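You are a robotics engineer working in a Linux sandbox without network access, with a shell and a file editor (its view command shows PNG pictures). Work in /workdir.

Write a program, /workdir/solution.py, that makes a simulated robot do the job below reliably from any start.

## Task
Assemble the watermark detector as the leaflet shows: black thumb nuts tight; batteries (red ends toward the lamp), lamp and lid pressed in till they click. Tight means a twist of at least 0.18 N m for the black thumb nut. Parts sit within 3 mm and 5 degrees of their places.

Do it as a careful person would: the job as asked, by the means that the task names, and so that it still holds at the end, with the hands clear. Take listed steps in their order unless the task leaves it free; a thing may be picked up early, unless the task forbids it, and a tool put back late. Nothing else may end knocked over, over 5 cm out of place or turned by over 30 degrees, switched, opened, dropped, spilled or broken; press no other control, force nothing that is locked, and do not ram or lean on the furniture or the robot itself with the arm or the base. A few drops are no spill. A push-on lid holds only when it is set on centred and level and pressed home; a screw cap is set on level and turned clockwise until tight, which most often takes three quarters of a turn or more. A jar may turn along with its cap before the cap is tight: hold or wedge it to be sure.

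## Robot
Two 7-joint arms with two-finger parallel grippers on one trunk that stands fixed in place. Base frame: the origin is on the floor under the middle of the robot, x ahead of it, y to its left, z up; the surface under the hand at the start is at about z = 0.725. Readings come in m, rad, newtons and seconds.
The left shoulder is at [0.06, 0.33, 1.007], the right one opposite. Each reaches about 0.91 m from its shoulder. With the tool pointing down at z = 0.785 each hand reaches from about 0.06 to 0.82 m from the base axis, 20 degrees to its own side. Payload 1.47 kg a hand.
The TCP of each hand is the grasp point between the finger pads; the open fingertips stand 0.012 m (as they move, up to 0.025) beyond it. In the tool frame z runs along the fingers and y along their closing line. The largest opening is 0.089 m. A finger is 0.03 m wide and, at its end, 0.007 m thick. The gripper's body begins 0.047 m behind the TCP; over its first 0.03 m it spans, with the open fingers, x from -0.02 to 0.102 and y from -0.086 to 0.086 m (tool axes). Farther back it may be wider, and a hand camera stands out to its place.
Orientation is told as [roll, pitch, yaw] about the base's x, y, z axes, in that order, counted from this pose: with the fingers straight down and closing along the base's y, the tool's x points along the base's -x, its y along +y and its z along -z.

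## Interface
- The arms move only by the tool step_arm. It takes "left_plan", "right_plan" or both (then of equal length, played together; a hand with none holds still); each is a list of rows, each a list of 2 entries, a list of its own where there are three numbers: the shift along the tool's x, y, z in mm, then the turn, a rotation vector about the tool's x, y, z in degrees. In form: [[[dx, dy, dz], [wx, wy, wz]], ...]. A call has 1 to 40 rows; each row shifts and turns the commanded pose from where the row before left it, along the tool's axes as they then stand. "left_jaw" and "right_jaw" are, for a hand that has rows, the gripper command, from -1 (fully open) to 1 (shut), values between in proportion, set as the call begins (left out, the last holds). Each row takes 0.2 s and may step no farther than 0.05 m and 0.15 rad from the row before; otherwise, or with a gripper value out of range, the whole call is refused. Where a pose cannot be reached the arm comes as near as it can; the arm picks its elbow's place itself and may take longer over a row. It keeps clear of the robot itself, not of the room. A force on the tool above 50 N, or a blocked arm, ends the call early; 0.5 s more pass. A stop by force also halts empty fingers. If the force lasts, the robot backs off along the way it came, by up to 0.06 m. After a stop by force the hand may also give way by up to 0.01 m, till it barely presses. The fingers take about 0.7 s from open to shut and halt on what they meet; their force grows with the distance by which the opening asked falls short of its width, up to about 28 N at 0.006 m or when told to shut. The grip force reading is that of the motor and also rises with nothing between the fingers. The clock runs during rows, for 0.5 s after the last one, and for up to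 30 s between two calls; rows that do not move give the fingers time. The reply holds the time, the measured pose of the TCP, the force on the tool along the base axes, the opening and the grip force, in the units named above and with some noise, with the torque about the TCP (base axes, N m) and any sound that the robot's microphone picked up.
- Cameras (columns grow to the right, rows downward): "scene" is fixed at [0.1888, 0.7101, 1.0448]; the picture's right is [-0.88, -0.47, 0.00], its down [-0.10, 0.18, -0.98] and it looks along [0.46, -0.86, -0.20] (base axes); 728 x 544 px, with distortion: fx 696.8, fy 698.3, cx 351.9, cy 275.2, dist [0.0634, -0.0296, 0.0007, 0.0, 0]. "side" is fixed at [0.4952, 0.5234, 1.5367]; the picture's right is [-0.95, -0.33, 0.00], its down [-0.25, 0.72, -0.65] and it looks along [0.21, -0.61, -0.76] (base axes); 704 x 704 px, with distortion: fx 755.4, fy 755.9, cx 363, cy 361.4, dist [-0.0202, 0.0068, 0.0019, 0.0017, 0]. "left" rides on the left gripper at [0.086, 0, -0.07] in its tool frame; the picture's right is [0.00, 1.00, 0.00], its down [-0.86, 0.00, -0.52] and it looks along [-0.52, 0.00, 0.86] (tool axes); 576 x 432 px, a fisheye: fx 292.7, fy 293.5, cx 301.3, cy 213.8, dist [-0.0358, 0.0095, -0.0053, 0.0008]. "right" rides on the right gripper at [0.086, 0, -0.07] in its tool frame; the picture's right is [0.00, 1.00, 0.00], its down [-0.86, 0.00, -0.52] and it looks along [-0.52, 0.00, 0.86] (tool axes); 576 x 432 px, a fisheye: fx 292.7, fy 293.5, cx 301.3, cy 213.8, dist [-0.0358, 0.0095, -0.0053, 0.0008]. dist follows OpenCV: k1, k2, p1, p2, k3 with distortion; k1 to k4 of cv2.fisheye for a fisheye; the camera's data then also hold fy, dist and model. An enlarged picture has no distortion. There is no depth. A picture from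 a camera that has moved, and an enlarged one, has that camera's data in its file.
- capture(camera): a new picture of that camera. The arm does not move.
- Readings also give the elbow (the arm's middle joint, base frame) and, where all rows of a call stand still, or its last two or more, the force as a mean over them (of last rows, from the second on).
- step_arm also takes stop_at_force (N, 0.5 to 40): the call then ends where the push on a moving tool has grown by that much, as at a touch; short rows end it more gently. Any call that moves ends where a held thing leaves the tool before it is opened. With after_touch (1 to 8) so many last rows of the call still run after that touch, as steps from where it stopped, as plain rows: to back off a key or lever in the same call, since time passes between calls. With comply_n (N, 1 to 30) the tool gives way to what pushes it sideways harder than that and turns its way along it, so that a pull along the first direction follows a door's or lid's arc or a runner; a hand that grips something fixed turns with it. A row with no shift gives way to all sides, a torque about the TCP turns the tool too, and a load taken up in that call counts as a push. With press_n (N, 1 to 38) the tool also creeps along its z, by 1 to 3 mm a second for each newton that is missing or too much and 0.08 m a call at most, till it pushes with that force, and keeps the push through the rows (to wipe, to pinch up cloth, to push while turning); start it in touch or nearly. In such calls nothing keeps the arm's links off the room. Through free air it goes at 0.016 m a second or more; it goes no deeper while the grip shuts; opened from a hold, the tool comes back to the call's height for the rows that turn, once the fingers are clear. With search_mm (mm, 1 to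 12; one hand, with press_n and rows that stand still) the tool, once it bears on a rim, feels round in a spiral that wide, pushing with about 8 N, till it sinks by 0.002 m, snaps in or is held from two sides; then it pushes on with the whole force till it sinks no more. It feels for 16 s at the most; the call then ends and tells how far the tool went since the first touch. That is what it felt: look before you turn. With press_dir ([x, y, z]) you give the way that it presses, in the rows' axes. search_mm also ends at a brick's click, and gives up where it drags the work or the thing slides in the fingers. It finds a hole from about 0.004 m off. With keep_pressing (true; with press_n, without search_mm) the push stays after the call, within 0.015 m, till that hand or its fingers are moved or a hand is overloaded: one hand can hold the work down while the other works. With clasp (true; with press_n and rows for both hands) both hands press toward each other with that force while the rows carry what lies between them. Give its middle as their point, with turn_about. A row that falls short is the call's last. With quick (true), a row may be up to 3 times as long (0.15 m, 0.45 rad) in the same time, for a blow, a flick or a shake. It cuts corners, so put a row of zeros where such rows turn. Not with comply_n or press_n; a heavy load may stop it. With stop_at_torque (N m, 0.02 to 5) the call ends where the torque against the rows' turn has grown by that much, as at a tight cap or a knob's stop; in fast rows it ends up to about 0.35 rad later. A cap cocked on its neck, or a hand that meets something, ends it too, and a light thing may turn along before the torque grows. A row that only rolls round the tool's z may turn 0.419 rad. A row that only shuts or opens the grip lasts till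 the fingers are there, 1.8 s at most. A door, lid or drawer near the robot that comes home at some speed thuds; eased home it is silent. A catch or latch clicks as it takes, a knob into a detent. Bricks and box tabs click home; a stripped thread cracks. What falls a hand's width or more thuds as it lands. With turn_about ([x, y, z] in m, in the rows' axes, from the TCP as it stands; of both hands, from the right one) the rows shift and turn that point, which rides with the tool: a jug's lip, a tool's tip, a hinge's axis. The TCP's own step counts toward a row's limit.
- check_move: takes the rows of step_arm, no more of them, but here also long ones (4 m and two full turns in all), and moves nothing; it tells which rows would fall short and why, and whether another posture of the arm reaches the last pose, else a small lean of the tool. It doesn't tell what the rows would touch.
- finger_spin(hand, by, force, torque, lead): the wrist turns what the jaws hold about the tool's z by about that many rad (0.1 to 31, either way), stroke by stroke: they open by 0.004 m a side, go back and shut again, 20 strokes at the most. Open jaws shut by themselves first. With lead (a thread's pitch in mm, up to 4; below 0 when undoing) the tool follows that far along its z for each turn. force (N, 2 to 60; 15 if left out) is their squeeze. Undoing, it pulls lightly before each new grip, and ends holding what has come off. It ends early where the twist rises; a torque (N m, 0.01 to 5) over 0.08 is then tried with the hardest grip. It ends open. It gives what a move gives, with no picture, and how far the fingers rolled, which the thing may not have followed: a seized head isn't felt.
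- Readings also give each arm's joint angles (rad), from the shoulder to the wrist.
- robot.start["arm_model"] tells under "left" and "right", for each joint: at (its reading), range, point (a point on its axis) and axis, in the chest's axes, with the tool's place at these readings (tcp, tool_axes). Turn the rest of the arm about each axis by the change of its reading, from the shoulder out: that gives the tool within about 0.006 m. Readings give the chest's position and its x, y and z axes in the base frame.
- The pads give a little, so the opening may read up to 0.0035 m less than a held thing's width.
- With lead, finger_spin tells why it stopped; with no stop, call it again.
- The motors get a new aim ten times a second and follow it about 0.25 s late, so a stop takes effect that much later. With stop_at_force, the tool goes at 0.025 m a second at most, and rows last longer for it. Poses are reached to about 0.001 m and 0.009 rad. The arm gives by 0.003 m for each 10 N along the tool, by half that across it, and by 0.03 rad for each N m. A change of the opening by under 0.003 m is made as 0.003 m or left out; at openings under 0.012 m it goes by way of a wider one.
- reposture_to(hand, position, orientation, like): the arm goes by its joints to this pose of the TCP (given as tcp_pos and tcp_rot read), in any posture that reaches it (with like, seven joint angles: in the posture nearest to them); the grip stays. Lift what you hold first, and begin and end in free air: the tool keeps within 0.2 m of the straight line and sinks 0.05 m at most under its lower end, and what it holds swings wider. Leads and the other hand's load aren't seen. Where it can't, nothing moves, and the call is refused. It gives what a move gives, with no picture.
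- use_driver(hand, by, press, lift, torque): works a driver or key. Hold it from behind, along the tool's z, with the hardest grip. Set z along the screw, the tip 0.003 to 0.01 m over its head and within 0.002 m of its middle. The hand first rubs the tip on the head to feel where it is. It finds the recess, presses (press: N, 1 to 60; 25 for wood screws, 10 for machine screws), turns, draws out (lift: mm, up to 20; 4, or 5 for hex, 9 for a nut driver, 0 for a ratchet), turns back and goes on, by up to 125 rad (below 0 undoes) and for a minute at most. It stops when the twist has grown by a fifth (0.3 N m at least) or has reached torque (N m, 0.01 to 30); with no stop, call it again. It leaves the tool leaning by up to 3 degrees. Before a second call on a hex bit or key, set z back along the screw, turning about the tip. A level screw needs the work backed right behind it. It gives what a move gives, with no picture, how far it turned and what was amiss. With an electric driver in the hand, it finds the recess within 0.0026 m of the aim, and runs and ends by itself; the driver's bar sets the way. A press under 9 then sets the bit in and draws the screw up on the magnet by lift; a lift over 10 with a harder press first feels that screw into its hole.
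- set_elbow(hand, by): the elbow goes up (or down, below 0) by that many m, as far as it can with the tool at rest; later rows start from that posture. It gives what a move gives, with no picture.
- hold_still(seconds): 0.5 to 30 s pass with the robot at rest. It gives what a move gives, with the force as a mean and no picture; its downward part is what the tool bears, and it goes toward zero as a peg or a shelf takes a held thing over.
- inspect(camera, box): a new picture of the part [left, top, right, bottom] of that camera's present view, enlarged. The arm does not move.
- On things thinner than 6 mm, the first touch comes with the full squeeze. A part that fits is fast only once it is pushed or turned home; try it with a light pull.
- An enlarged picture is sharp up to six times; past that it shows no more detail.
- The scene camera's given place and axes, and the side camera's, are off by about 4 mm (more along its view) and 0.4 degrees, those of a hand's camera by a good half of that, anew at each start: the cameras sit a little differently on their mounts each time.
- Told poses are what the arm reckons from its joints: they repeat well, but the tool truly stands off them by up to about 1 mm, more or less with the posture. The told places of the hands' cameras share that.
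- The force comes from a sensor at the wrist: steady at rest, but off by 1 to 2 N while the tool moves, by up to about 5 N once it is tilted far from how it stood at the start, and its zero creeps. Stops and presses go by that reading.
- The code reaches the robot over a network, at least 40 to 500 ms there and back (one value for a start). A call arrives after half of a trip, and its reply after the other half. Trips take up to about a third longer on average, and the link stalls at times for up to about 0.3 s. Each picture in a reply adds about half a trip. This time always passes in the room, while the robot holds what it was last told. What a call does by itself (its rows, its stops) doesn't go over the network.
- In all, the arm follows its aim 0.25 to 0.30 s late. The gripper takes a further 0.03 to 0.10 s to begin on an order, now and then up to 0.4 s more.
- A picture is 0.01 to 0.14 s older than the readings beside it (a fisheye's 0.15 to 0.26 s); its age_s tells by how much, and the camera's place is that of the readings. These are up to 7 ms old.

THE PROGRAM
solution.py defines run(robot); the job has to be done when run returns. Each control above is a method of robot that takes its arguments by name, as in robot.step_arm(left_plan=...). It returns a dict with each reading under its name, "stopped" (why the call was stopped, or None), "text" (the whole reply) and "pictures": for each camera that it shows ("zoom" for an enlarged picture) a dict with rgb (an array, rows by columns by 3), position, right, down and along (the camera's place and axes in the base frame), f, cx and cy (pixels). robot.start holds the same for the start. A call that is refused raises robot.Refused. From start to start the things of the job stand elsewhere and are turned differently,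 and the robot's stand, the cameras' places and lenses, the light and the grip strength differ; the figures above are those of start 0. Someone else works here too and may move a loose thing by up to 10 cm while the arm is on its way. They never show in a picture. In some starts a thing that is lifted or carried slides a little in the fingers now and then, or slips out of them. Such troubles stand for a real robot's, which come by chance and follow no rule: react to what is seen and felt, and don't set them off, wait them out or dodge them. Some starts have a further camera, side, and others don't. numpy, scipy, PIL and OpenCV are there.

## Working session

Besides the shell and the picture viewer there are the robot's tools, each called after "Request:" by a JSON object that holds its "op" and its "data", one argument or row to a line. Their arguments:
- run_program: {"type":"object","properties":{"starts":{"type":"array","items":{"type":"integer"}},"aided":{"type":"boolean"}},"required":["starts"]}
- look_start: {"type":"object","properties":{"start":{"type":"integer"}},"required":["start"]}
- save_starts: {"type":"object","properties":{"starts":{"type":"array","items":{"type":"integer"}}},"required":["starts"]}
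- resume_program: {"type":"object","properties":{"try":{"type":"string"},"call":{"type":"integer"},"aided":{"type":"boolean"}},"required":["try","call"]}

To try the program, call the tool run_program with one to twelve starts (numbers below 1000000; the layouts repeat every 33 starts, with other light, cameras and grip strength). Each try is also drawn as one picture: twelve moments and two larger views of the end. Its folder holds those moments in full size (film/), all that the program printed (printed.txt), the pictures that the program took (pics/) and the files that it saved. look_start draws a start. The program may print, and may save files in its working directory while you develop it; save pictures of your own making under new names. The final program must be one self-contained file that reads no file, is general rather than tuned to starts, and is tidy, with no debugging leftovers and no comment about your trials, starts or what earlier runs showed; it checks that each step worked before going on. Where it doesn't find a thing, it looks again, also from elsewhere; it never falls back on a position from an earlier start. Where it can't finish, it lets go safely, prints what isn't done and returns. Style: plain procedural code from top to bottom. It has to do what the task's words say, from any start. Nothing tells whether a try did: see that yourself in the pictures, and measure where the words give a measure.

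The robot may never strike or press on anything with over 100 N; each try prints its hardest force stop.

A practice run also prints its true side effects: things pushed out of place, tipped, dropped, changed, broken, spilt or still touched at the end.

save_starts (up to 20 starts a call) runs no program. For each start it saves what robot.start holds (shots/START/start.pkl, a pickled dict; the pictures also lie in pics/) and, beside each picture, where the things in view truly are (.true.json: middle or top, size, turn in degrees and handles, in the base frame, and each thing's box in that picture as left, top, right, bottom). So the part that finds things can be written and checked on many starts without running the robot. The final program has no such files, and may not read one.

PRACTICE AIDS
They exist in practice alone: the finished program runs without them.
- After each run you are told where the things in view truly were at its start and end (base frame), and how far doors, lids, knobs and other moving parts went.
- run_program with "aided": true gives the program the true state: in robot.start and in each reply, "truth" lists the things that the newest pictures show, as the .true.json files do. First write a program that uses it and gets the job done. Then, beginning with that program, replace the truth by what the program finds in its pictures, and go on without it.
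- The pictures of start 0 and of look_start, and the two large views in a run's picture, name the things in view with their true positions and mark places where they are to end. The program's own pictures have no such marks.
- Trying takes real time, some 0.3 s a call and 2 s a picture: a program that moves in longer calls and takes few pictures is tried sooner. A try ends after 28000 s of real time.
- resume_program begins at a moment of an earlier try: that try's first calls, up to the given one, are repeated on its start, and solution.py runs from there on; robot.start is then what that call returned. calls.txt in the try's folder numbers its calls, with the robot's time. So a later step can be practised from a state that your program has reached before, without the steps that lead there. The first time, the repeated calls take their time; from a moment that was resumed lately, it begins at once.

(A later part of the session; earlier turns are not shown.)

Request:
{"op": "resume_program", "data": {
  "try": "015_start24",
  "call": 169,
  "aided": true
}}

```text
start 24: the program crashed; ended at 544 s after 111 calls; force stops 0; side effects: none; picture: runs/018_start24/film.png
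truly, at the start (base frame, m): detector base middle [0.459, 0.079, 0.758], turned 20.0 degrees; stamp plate middle [0.46, -0.136, 0.729], turned -55.0 degrees; clear acrylic block middle [0.357, -0.169, 0.735], turned -96.0 degrees; blue clamp frame middle [0.599, -0.07, 0.74], turned -63.0 degrees; green filter slide middle [0.614, 0.291, 0.756], turned -115.0 degrees; black thumb nut middle [0.576, -0.146, 0.731], turned 3.0 degrees; black thumb nut middle [0.463, -0.038, 0.731], turned 83.0 degrees; orange lamp plug middle [0.628, 0.127, 0.741], turned -95.0 degrees; battery middle [0.446, 0.324, 0.736], turned -79.0 degrees; battery middle [0.497, 0.334, 0.736], turned -79.0 degrees; grey battery lid middle [0.366, 0.239, 0.734], turned 11.0 degrees; filter holder middle [0.614, 0.291, 0.735], turned -25.0 degrees; battery rest middle [0.47, 0.329, 0.729], turned -79.0 degrees; frame rest middle [0.599, -0.07, 0.731], turned -63.0 degrees; purple index tab middle [0.495, -0.355, 0.738], turned -81.0 degrees; orange index tab middle [0.42, -0.355, 0.738], turned -99.0 degrees
truly, at the end (base frame, m): detector base middle [0.457, 0.081, 0.758], turned 16.0 degrees; stamp plate middle [0.517, 0.098, 0.751], turned 16.0 degrees; clear acrylic block middle [0.516, 0.098, 0.765], turned -164.0 degrees; blue clamp frame middle [0.517, 0.098, 0.778], turned 16.0 degrees; green filter slide middle [0.479, 0.087, 0.768], turned -164.0 degrees; black thumb nut middle [0.527, 0.062, 0.787], turned 146.0 degrees; black thumb nut middle [0.507, 0.133, 0.787], turned 147.0 degrees; orange lamp plug middle [0.457, 0.081, 0.763], turned 16.0 degrees; battery middle [0.446, 0.324, 0.736], turned -79.0 degrees; battery middle [0.497, 0.334, 0.736], turned -79.0 degrees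; grey battery lid middle [0.366, 0.239, 0.734], turned 11.0 degrees; battery rest middle [0.47, 0.329, 0.729], turned -79.0 degrees; filter holder middle [0.614, 0.291, 0.735], turned -26.0 degrees; green index tab middle [0.42, -0.42, 0.738], turned -88.0 degrees; comb rail middle [0.49, -0.493, 0.759], turned 0.0 degrees; orange index tab middle [0.42, -0.355, 0.738], turned -99.0 degrees
  0.05  0.31 -0.05]
[524]   over [-0.34  0.24  8.46  0.18  0.24 -0.1 ]
[525]   down True [ 0.28 -0.14  0.96  0.18  0.24  0.01] [0.5, -0.5, 0.0]
[525] placed [455.1  80.2 792.3] [0.005, -0.005, 0.274] [0.5, -0.5, 0.0] [0.0, 0.0, 0.03] 0.03 ["stopped in row 6 (left hand): the force on the tool changed by as much as was asked; the commanded pose now lies on the row's line, as far along as the tool got"]
[525] CHECKPOINT placed6 call 274
[529] pressed [ 0.6  -0.33 -0.35  0.01  0.36  0.07] [455.5  80.2 791. ] [0.002, -0.003, 0.275] [-7.9, 5.5, 19.7] [0.05, 0.21, 0.1] 0.03 ['heard: snap']
[533] v014_after ['detector base', 'orange lamp plug'] [0.91 0.93]
[533]   sits [-0.06 -0.13  0.74  0.78 -0.14 -0.43]
[533] STEP battery left 0.4001 0.05 [ 0.    1.55 22.75]
[544] clock: 543.8
left_tcp_pos: [0.4472, 0.3245, 0.8003]
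left_tcp_rot: [-0.005, -0.211, -2.948]
left_contact_force: [0.5, -0.1, -0.2]
left_mean force: [1.01, -0.33, -0.59]
left_torque: [0.02, 0.08, 0.0]
left_finger_gap: 0.08
left_gripper_force: 0.1
left_joint angles: [0.588, 0.194, -0.59, 2.344, 0.188, 0.853, 0.047]
left_elbow: [0.1591, 0.2992, 1.286]
right_tcp_pos: [0.3608, -0.4389, 0.9911]
right_tcp_rot: [0.0, -0.003, 1.295]
right_contact_force: [-0.2, 0.1, -0.1]
right_mean force: [-0.21, 0.09, -0.18]
right_torque: [-0.01, -0.04, 0.0]
right_finger_gap: 0.0448
right_gripper_force: 0.1
right_joint angles: [0.791, -0.909, -0.846, 2.416, -0.634, 1.457, 2.114]
right_elbow: [-0.06, -0.507, 1.214]
left joints allow a turn about the tool's z of: [3.142, -3.665]
chest position: [-0.0, -0.0001, 1.0071]
chest axes: [[1.0, 0.0, 0.0], [0.0, 1.0, 0.0], [0.0, 0.0, 1.0]] [-0.    0.   -0.01 -0.    0.    0.  ]
Traceback (most recent call last):
  File "solution.py", line 1127, in run
    way, held = fetch(number)
                ~~~~~^^^^^^^^
  File "solution.py", line 1066, in fetch
    held = pick(way, part)
  File "solution.py", line 875, in pick
    travel(hand, shifted(part.pose @ way.grip, UP * 0.05), min(way.width + 30 * MM, WIDE_OPEN))
    ~~~~~~^^^^^^^^^^^^^^^^^^^^^^^^^^^^^^^^^^^^^^^^^^^^^^^^^^^^^^^^^^^^^^^^^^^^^^^^^^^^^^^^^^^^^
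  File "solution.py", line 620, in travel
    raise Trouble(f"the {hand} hand did not get where it was sent")
<run_path>.Trouble: the left hand did not get where it was sent
```

```bash
cd /workdir; cat runs/018_start24/printed.txt | cut -c1-330 | sed 's/; the commanded pose.*//'
```

```text
[367] pressed [505.7 132.5 807.5] [0.0, 0.003, -1.12] [-1.4, 0.6, 4.5] [0.0, 0.09, 0.03] 0.026 []
[372] turned 3.793 [505.5 132.8 806.8] [-0.002, -0.002, 0.972] [-0.6, 1.0, 3.4] [0.0, -0.02, -0.01] 0.026 []
[379] pressed [505.4 132.8 807.5] [0.003, 0.002, -1.101] [-1.0, 0.4, 4.0] [-0.02, 0.11, 0.02] 0.0256 []
[384] turned 2.932 [505.3 132.9 806.9] [-0.004, -0.002, 1.904] [0.6, 0.2, 0.5] [-0.01, 0.02, -0.19] 0.0256 ['stopped in row 18 (left hand): the torque grew by the amount asked
[391] pressed [505.1 132.9 809.6] [0.002, 0.0, -1.047] [-1.3, 0.0, 2.7] [-0.01, 0.08, 0.01] 0.026 []
[392] turned 0.218 [505.1 132.4 809.2] [0.0, -0.002, -1.298] [0.2, 1.7, -0.2] [-0.07, 0.09, -0.17] 0.0256 ['stopped in row 3 (left hand): the torque grew by the amount asked
[396] v001_after ['detector base', 'black thumb nut'] [0.69 0.51]
[396]   sits [-0.04  0.12 -0.41 -0.34 -0.22  0.06]
[408] pressed [529.9  62.7 809.4] [0.0, 0.0, -0.864] [-0.6, 0.2, 2.3] [-0.02, 0.06, 0.01] 0.026 []
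[414] turned 4.149 [529.6  64.  808.9] [0.002, -0.002, 0.858] [-0.7, 3.1, 3.5] [0.0, 0.04, 0.13] 0.0256 []
[421] pressed [529.9  62.3 809.2] [0.0, -0.002, -1.239] [-2.7, -0.5, 2.6] [0.04, -0.02, -0.02] 0.0256 []
[426] turned 1.677 [530.   62.3 808.8] [0.0, 0.002, -3.103] [0.5, -0.2, 0.3] [-0.05, 0.04, -0.06] 0.0256 ['stopped in row 11 (left hand): the torque grew by the amount asked
[432] pressed [529.9  62.1 809.1] [0.002, -0.003, -1.04] [-3.2, 0.1, 4.9] [0.1, 0.03, 0.03] 0.026 []
[433] turned 0.029 [530.4  61.5 808.9] [0.0, -0.004, -1.08] [0.3, -0.9, 0.0] [0.01, -0.01, -0.08] 0.0264 ['stopped in row 2 (left hand): the torque grew by the amount asked
[437] v002_after ['detector base', 'black thumb nut'] [0.9  0.79]
[437]   sits [-0.04  0.11  0.83 -1.01 -0.38  0.08]
[447] pressed [506.2 132.1 808.8] [-0.002, 0.002, -0.761] [-3.9, -1.2, 4.4] [0.07, -0.04, -0.01] 0.0256 []
[448] turned 0.059 [507.1 133.2 808.3] [-0.002, 0.002, -0.824] [-1.0, 0.2, 0.2] [0.16, -0.16, -0.14] 0.0256 ['stopped in row 2 (left hand): the torque grew by the amount asked
[453] v003_after ['detector base', 'black thumb nut'] [0.73 0.56]
[453]   sits [-0.02  0.1  -0.53 -0.55  0.18 -0.06]
[453] [{'name': 'blue clamp frame', 'centre': [0.517, 0.098, 0.778], 'size': [0.048, 0.094, 0.006], 'yaw': 16.0, 'tilt': 0, 'foot_top_z': [0.775, 0.781]}, {'name': 'black thumb nut', 'centre': [0.527, 0.062, 0.787], 'size': [0.026, 0.026, 0.013], 'yaw': 146.0, 'tilt': 0, 'foot_top_z': [0.781, 0.794]}, {'name': 'black thumb nut',
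[453] CHECKPOINT tight call 230
[453] STEP green filter slide left 0.8465 0.004 [ 0.    0.   32.55]
[461] v005_pick ['green filter slide'] 0.81
[469] gap 0.004 0.004
[474] v006_place ['detector base', 'green filter slide'] [0.78 0.96]
[474]   base [457.08  81.67 724.97] 15.9511 in hand moved [-0.87 -0.23 -0.02 -0.   -0.   -0.01]
[476] v007_place ['detector base', 'green filter slide'] [0.75 0.91]
[476]   base [457.2   81.62 724.94] 15.8399 in hand moved [-0.51 -0.6   0.02 -0.11  0.03  0.2 ]
[484]   over [-0.33  0.8  18.48 -0.02 -0.06  0.09]
[487]   down False [-0.16 -0.14 -0.12 -0.13 -0.06  0.09] [-0.2, -0.1, 2.3]
[487] placed [479.3  86.1 800.9] [-0.003, 0.002, 1.852] [-0.2, -0.1, 2.3] [0.0, 0.03, 0.01] 0.004 []
[487] CHECKPOINT placed5 call 251
[490] v009_after ['detector base', 'green filter slide'] [0.85 0.96]
[490]   sits [-0.09 -0.01 -0.02 -0.08 -0.3  -0.02]
[490] STEP orange lamp plug left 0.0756 0.03 [-0.    0.   27.67]
[497] v010_pick ['orange lamp plug'] 0.61
[503] gap 0.03 0.03
[515] v011_place ['detector base', 'orange lamp plug'] [0.83 0.72]
[515]   base [458.    81.11 725.15] 15.677 in hand moved [-2.44  0.07 -0.09  0.07  0.15 -0.04]
[517] v012_place ['detector base', 'orange lamp plug'] [0.84 0.81]
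[517]   base [457.68  81.16 725.14] 15.7708 in hand moved [ 0.52 -0.07 -0.05  0.05  0.31 -0.05]
[524]   over [-0.34  0.24  8.46  0.18  0.24 -0.1 ]
[525]   down True [ 0.28 -0.14  0.96  0.18  0.24  0.01] [0.5, -0.5, 0.0]
[525] placed [455.1  80.2 792.3] [0.005, -0.005, 0.274] [0.5, -0.5, 0.0] [0.0, 0.0, 0.03] 0.03 ["stopped in row 6 (left hand): the force on the tool changed by as much as was asked
[525] CHECKPOINT placed6 call 274
[529] pressed [ 0.6  -0.33 -0.35  0.01  0.36  0.07] [455.5  80.2 791. ] [0.002, -0.003, 0.275] [-7.9, 5.5, 19.7] [0.05, 0.21, 0.1] 0.03 ['heard: snap']
[533] v014_after ['detector base', 'orange lamp plug'] [0.91 0.93]
[533]   sits [-0.06 -0.13  0.74  0.78 -0.14 -0.43]
[533] STEP battery left 0.4001 0.05 [ 0.    1.55 22.75]
[544] clock: 543.8
left_tcp_pos: [0.4472, 0.3245, 0.8003]
left_tcp_rot: [-0.005, -0.211, -2.948]
left_contact_force: [0.5, -0.1, -0.2]
left_mean force: [1.01, -0.33, -0.59]
left_torque: [0.02, 0.08, 0.0]
left_finger_gap: 0.08
left_gripper_force: 0.1
left_joint angles: [0.588, 0.194, -0.59, 2.344, 0.188, 0.853, 0.047]
left_elbow: [0.1591, 0.2992, 1.286]
right_tcp_pos: [0.3608, -0.4389, 0.9911]
right_tcp_rot: [0.0, -0.003, 1.295]
right_contact_force: [-0.2, 0.1, -0.1]
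right_mean force: [-0.21, 0.09, -0.18]
right_torque: [-0.01, -0.04, 0.0]
right_finger_gap: 0.0448
right_gripper_force: 0.1
right_joint angles: [0.791, -0.909, -0.846, 2.416, -0.634, 1.457, 2.114]
right_elbow: [-0.06, -0.507, 1.214]
left joints allow a turn about the tool's z of: [3.142, -3.665]
chest position: [-0.0, -0.0001, 1.0071]
chest axes: [[1.0, 0.0, 0.0], [0.0, 1.0, 0.0], [0.0, 0.0, 1.0]] [-0.    0.   -0.01 -0.    0.    0.  ]
Traceback (most recent call last):
  File "solution.py", line 1127, in run
    way, held = fetch(number)
                ~~~~~^^^^^^^^
  File "solution.py", line 1066, in fetch
    held = pick(way, part)
  File "solution.py", line 875, in pick
    travel(hand, shifted(part.pose @ way.grip, UP * 0.05), min(way.width + 30 * MM, WIDE_OPEN))
    ~~~~~~^^^^^^^^^^^^^^^^^^^^^^^^^^^^^^^^^^^^^^^^^^^^^^^^^^^^^^^^^^^^^^^^^^^^^^^^^^^^^^^^^^^^^
  File "solution.py", line 620, in travel
    raise Trouble(f"the {hand} hand did not get where it was sent")
<run_path>.Trouble: the left hand did not get where it was sent
```

```bash
cd /workdir && ls && wc -l src/* && cat src/a_head.py src/b_models.py
```

```text
__pycache__
body.py
build.sh
dev.py
exp.py
exp2.py
fitbase.py
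fitparts.py
fitparts2.py
lib0.py
mont.py
ortho.py
pics
runs
shots
solution.py
src
start0
t1.py
t2.py
tab.py
vis.py
   69 src/a_head.py
  129 src/b_models.py
  298 src/c_vision.py
  165 src/d_motion.py
  159 src/e_plan.py
  113 src/f_job.py
  137 src/x_debug.py
 1070 total
"""Assembles the watermark detector in the order of its leaflet.

Everything is found with the two hand cameras, by fitting the outlines of simple solid models to the pictures.
Poses are 4 x 4 matrices in the robot's base frame, in metres; the models are written in millimetres.
"""
from collections import namedtuple
from itertools import product
from types import SimpleNamespace

import cv2
import numpy as np
from numpy.linalg import inv, norm
from scipy.ndimage import gaussian_filter1d, maximum_filter
from scipy.optimize import least_squares
from scipy.spatial.transform import Rotation

MM = 1e-3
DEG = np.pi / 180
TABLE = 0.725
UP = np.array([0.0, 0.0, 1.0])
HANDS = ("left", "right")


class Trouble(Exception):
    """A step did not work out; the text says why."""


# ---------------------------------------------------------------- poses

def unit(v):
    return v / np.maximum(norm(v, axis=-1, keepdims=True), 1e-12)


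def pose(position=(0, 0, 0), yaw=0.0, pitch=0.0, roll=0.0):
    T = np.eye(4)
    T[:3, :3] = Rotation.from_euler("xyz", [roll, pitch, yaw]).as_matrix()
    T[:3, 3] = position
    return T


def shifted(T, by):
    T = T.copy()
    T[:3, 3] += by
    return T


def twist(x):
    T = np.eye(4)
    T[:3, :3] = Rotation.from_rotvec(x[3:]).as_matrix()
    T[:3, 3] = x[:3]
    return T


def untwist(T):
    return np.r_[T[:3, 3], Rotation.from_matrix(T[:3, :3]).as_rotvec()]


def apply(T, points):
    return np.asarray(points) @ T[:3, :3].T + T[:3, 3]


def wrap(angle):
    return (angle + np.pi) % (2 * np.pi) - np.pi


def heading(T):
    return np.arctan2(T[1, 0], T[0, 0])


# ---------------------------------------------------------------- models

Solid = namedtuple("Solid", "centre half colour bevel axis")

# Colours as offsets from the table's green: log red/green, log blue/green, log brightness, and their leeway.
COLOURS = {
    "table": (0.0, 0.0, -0.1, 0.06, 0.6), "white": (0.21, 0.03, 0.45, 0.07, 0.4),
    "black": (0.15, 0.15, -0.9, 0.12, 0.45), "red": (1.0, 0.1, -0.7, 0.4, 0.6),
    "steel": (0.14, 0.13, 0.0, 0.15, 1.0), "grey": (0.13, 0.13, 0.1, 0.07, 0.5),
    "teal": (-0.4, 0.22, 0.0, 0.3, 0.5), "paper": (0.14, 0.1, 0.55, 0.15, 0.4),
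    "clear": (0.04, 0.1, 0.15, 0.05, 0.35), "blue": (0.0, 0.43, -0.35, 0.12, 0.45),
    "navy": (-0.08, 0.55, -0.55, 0.2, 0.5), "nut": (0.16, 0.14, -0.7, 0.08, 0.4),
    "green": (-0.45, -0.3, -0.05, 0.2, 0.5), "orange": (0.8, -0.6, -0.1, 0.24, 0.5),
    "slate": (0.08, 0.19, -0.1, 0.06, 0.45), "wood": (0.5, -0.23, -0.25, 0.15, 0.5),
    "shadow": (0.15, 0.15, -1.5, 0.3, 0.9), "open": (0.0, 0.0, 0.0, 9.0, 9.0),
    "finger": (0.15, 0.15, -1.3, 0.15, 0.6),
}
COLOUR_INDEX = {name: i for i, name in enumerate(COLOURS)}
COLOUR_TABLE = np.array(list(COLOURS.values()), np.float32)


def box(u, v, w, colour, bevel=0.5):
    span = np.array([sorted(u), sorted(v), sorted(w)], float) * MM
    return Solid(span.mean(1), (span[:, 1] - span[:, 0]) / 2, COLOUR_INDEX[colour], bevel * MM, None)


def rod(centre, axis, radius, length, colour, bevel=0.5):
    half = np.full(3, radius * MM)
    half[axis] = length * MM / 2
    return Solid(np.array(centre, float) * MM, half, COLOUR_INDEX[colour], bevel * MM, axis)


def skeleton(solids, spacing=2.0 * MM):
    """Points along the solids' edges: place, direction, the two faces' normals, rounding, side, owner."""
    rows, E = [], np.eye(3)
    for i, s in enumerate(solids):
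        inner = s.half - s.bevel
        for a in range(3) if s.axis is None else [s.axis]:
            b, c = (a + 1) % 3, (a + 2) % 3
            n = int(2 * inner[a] / spacing)
            along = ((np.arange(n) + 0.5) / max(n, 1) * 2 - 1) * inner[a]
            if s.axis is None:
                for sb, sc, t in product((-1, 1), (-1, 1), along):
                    place = s.centre + E[a] * t + E[b] * sb * inner[b] + E[c] * sc * inner[c]
                    rows.append(np.r_[place, E[a], E[b] * sb, E[c] * sc, s.bevel, 0, i])
                continue
            for side, t in product((-1, 1), along):
                rows.append(np.r_[s.centre + E[a] * t, E[a], E[b], E[c], s.half[b], side, i])
            count = max(14, int(2 * np.pi * inner[b] / spacing))
            for side, t in product((-1, 1), np.arange(count) * 2 * np.pi / count):
                out = E[b] * np.cos(t) + E[c] * np.sin(t)
                place = s.centre + E[a] * side * inner[a] + out * inner[b]
                rows.append(np.r_[place, np.cross(E[a], out), out, E[a] * side, s.bevel, 0, i])
    return np.array(rows)


def model(name, size, solids, creases=False, period=180, marks=()):
    """period: the turn about z, in degrees, that leaves it the same; marks: printed spots that tell its way round."""
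    return SimpleNamespace(name=name, half=np.array(size) * MM / 2, solids=solids, edges=skeleton(solids),
                           creases=creases, period=period * DEG, marks=marks)


PLATE = 22.0
TRAY, SOCKET, SLOT, POCKET = -61.5, -1.5, 23.5, 62.5
POST, POST_TOP = 37.0, 66.0


def base_solids():
    """The base in its own frame: x runs from the battery tray to the posts, z starts at its foot."""
    def wall(middle, u, v, height):
        return box((middle + u[0], middle + u[1]), v, (PLATE - 1, PLATE + height), "black")

    solids = [box((-102.5, 102.5), (-52, 52), (0, PLATE), "white", 2.2), wall(TRAY, (-26, 26), (-2, 2), 7),
              box((-47.5, -31.5), (-45, -35), (PLATE - 1, PLATE + 3), "red", 0.7)]
    for s in (-1, 1):
        solids += [wall(TRAY, (25.5 * s, 28.5 * s), (-20, 20), 9), wall(TRAY, (-26, 26), (17 * s, 20 * s), 7),
                   wall(SOCKET, (11.4 * s, 14.4 * s), (-18.4, 18.4), 6),
                   wall(SOCKET, (-12, 12), (15.4 * s, 18.4 * s), 6),
                   wall(SLOT, (-5.4, 5.4), (24.4 * s, 27.4 * s), 16),
                   wall(POCKET, (-23.4, 23.4), (24.4 * s, 27.4 * s), 16),
                   rod((POCKET, POST * s, (PLATE + POST_TOP) / 2), 2, 3, POST_TOP - PLATE, "steel", 1)]
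        for t in (-1, 1):
            solids += [wall(SLOT, (2.4 * t, 5.4 * t), (20 * s, 25 * s), 16),
                       wall(POCKET, (20.4 * t, 23.4 * t), (18 * s, 25 * s), 16)]
    return solids


BASE = model("detector base", (205, 104, 44), base_solids(), period=360)
STAMP = model("stamp plate", (40, 48, 8), [
    box((-20, 20), (-24, 24), (-4, 4), "grey"), box((-13, 13), (-15.5, 15.5), (4, 4.05), "paper", 0),
    box((-11.2, 11.2), (-13.4, 13.4), (4.05, 4.1), "teal", 0)], creases=True)
BLOCK = model("clear acrylic block", (40, 48, 20), [box((-20, 20), (-24, 24), (-10, 10), "clear", 0.4)], creases=True)
FRAME = model("blue clamp frame", (48, 94, 6), [
    box((-24, 24), (-47, 47), (-3, 3), "blue", 0.3), rod((0, 0, 3), 2, 18, 0.05, "open", 0),
    rod((0, -POST, 3), 2, 3.75, 0.05, "open", 0), rod((0, POST, 3), 2, 3.75, 0.05, "open", 0)])
NUT = model("black thumb nut", (26, 26, 13), [
    rod((0, 0, 2), 2, 12.9, 9, "nut", 0.3), rod((0, 0, 6.5), 2, 3.2, 0.05, "shadow", 0),
    rod((0, 0, -4.5), 2, 7.5, 4, "nut", 0.3)], period=0)
FILTER = model("green filter slide", (4, 48, 42), [
    box((-2, 2), (-24, 24), (15, 21), "green"), box((-2, 2), (-24, 24), (-21, -15), "green"),
    box((-2, 2), (-24, -18), (-16, 16), "green"), box((-2, 2), (18, 24), (-16, 16), "green"),
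    box((-0.3, 0.3), (-19, 19), (-16, 16), "open", 0)])
LAMP = model("orange lamp plug", (22, 30, 32), [
    box((-11, 11), (-15, 15), (-16, 16), "orange", 1.8), rod((12.6, 0, 3.3), 0, 7.7, 3.3, "white", 1.5)], period=360,
    marks=[((-4, s * 4.5, 16), "black") for s in (-1, 1)] + [((4, s * 4.5, 16), "orange") for s in (-1, 1)])
BATTERY = model("battery", (50, 14, 14), [
    rod((-7, 0, 0), 0, 7, 36, "navy"), rod((17.4, 0, 0), 0, 7, 12.8, "red"),
    rod((24.4, 0, 0), 0, 2.5, 1.2, "steel", 0.3)], period=360)
LID = model("grey battery lid", (64, 47, 18), [box((-32, 32), (-23.5, 23.5), (-9, 9), "slate", 0.4)], creases=True)
FILTER_HOLDER = [box((2.5 * s, 20 * s), (-30, 30), (-31, -11), "wood") for s in (-1, 1)]


def reach_of_tips(gap):
    """How far the fingertips stand beyond the TCP at this opening."""
    return np.sqrt(0.055 ** 2 - (gap / 2 - 0.009) ** 2) - 0.030


def gripper(gap):
    """The hand's solids in the tool frame."""
    tip, pad = reach_of_tips(gap) / MM, gap / 2 / MM
    solids = [box((-27, 27), (-52, 52), (-150, -47), "finger"), box((-56, -27), (-20, 20), (-120, -80), "finger")]
    for s in (-1, 1):
        solids += [box((-15.5, 15.5), (pad * s, (pad + 7) * s), (tip - 38, tip), "finger"),
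                   box((-9, 9), ((pad + 7) * s, (pad + 13.5) * s), (tip - 38, tip - 7), "finger"),
                   box((-15, 15), ((pad + 3) * s, (pad + 19) * s), (tip - 68, tip - 38), "finger"),
                   box((-7, 7), ((pad + 19) * s, (pad + 48) * s), (tip - 90, tip - 52), "finger")]
    return solids
```

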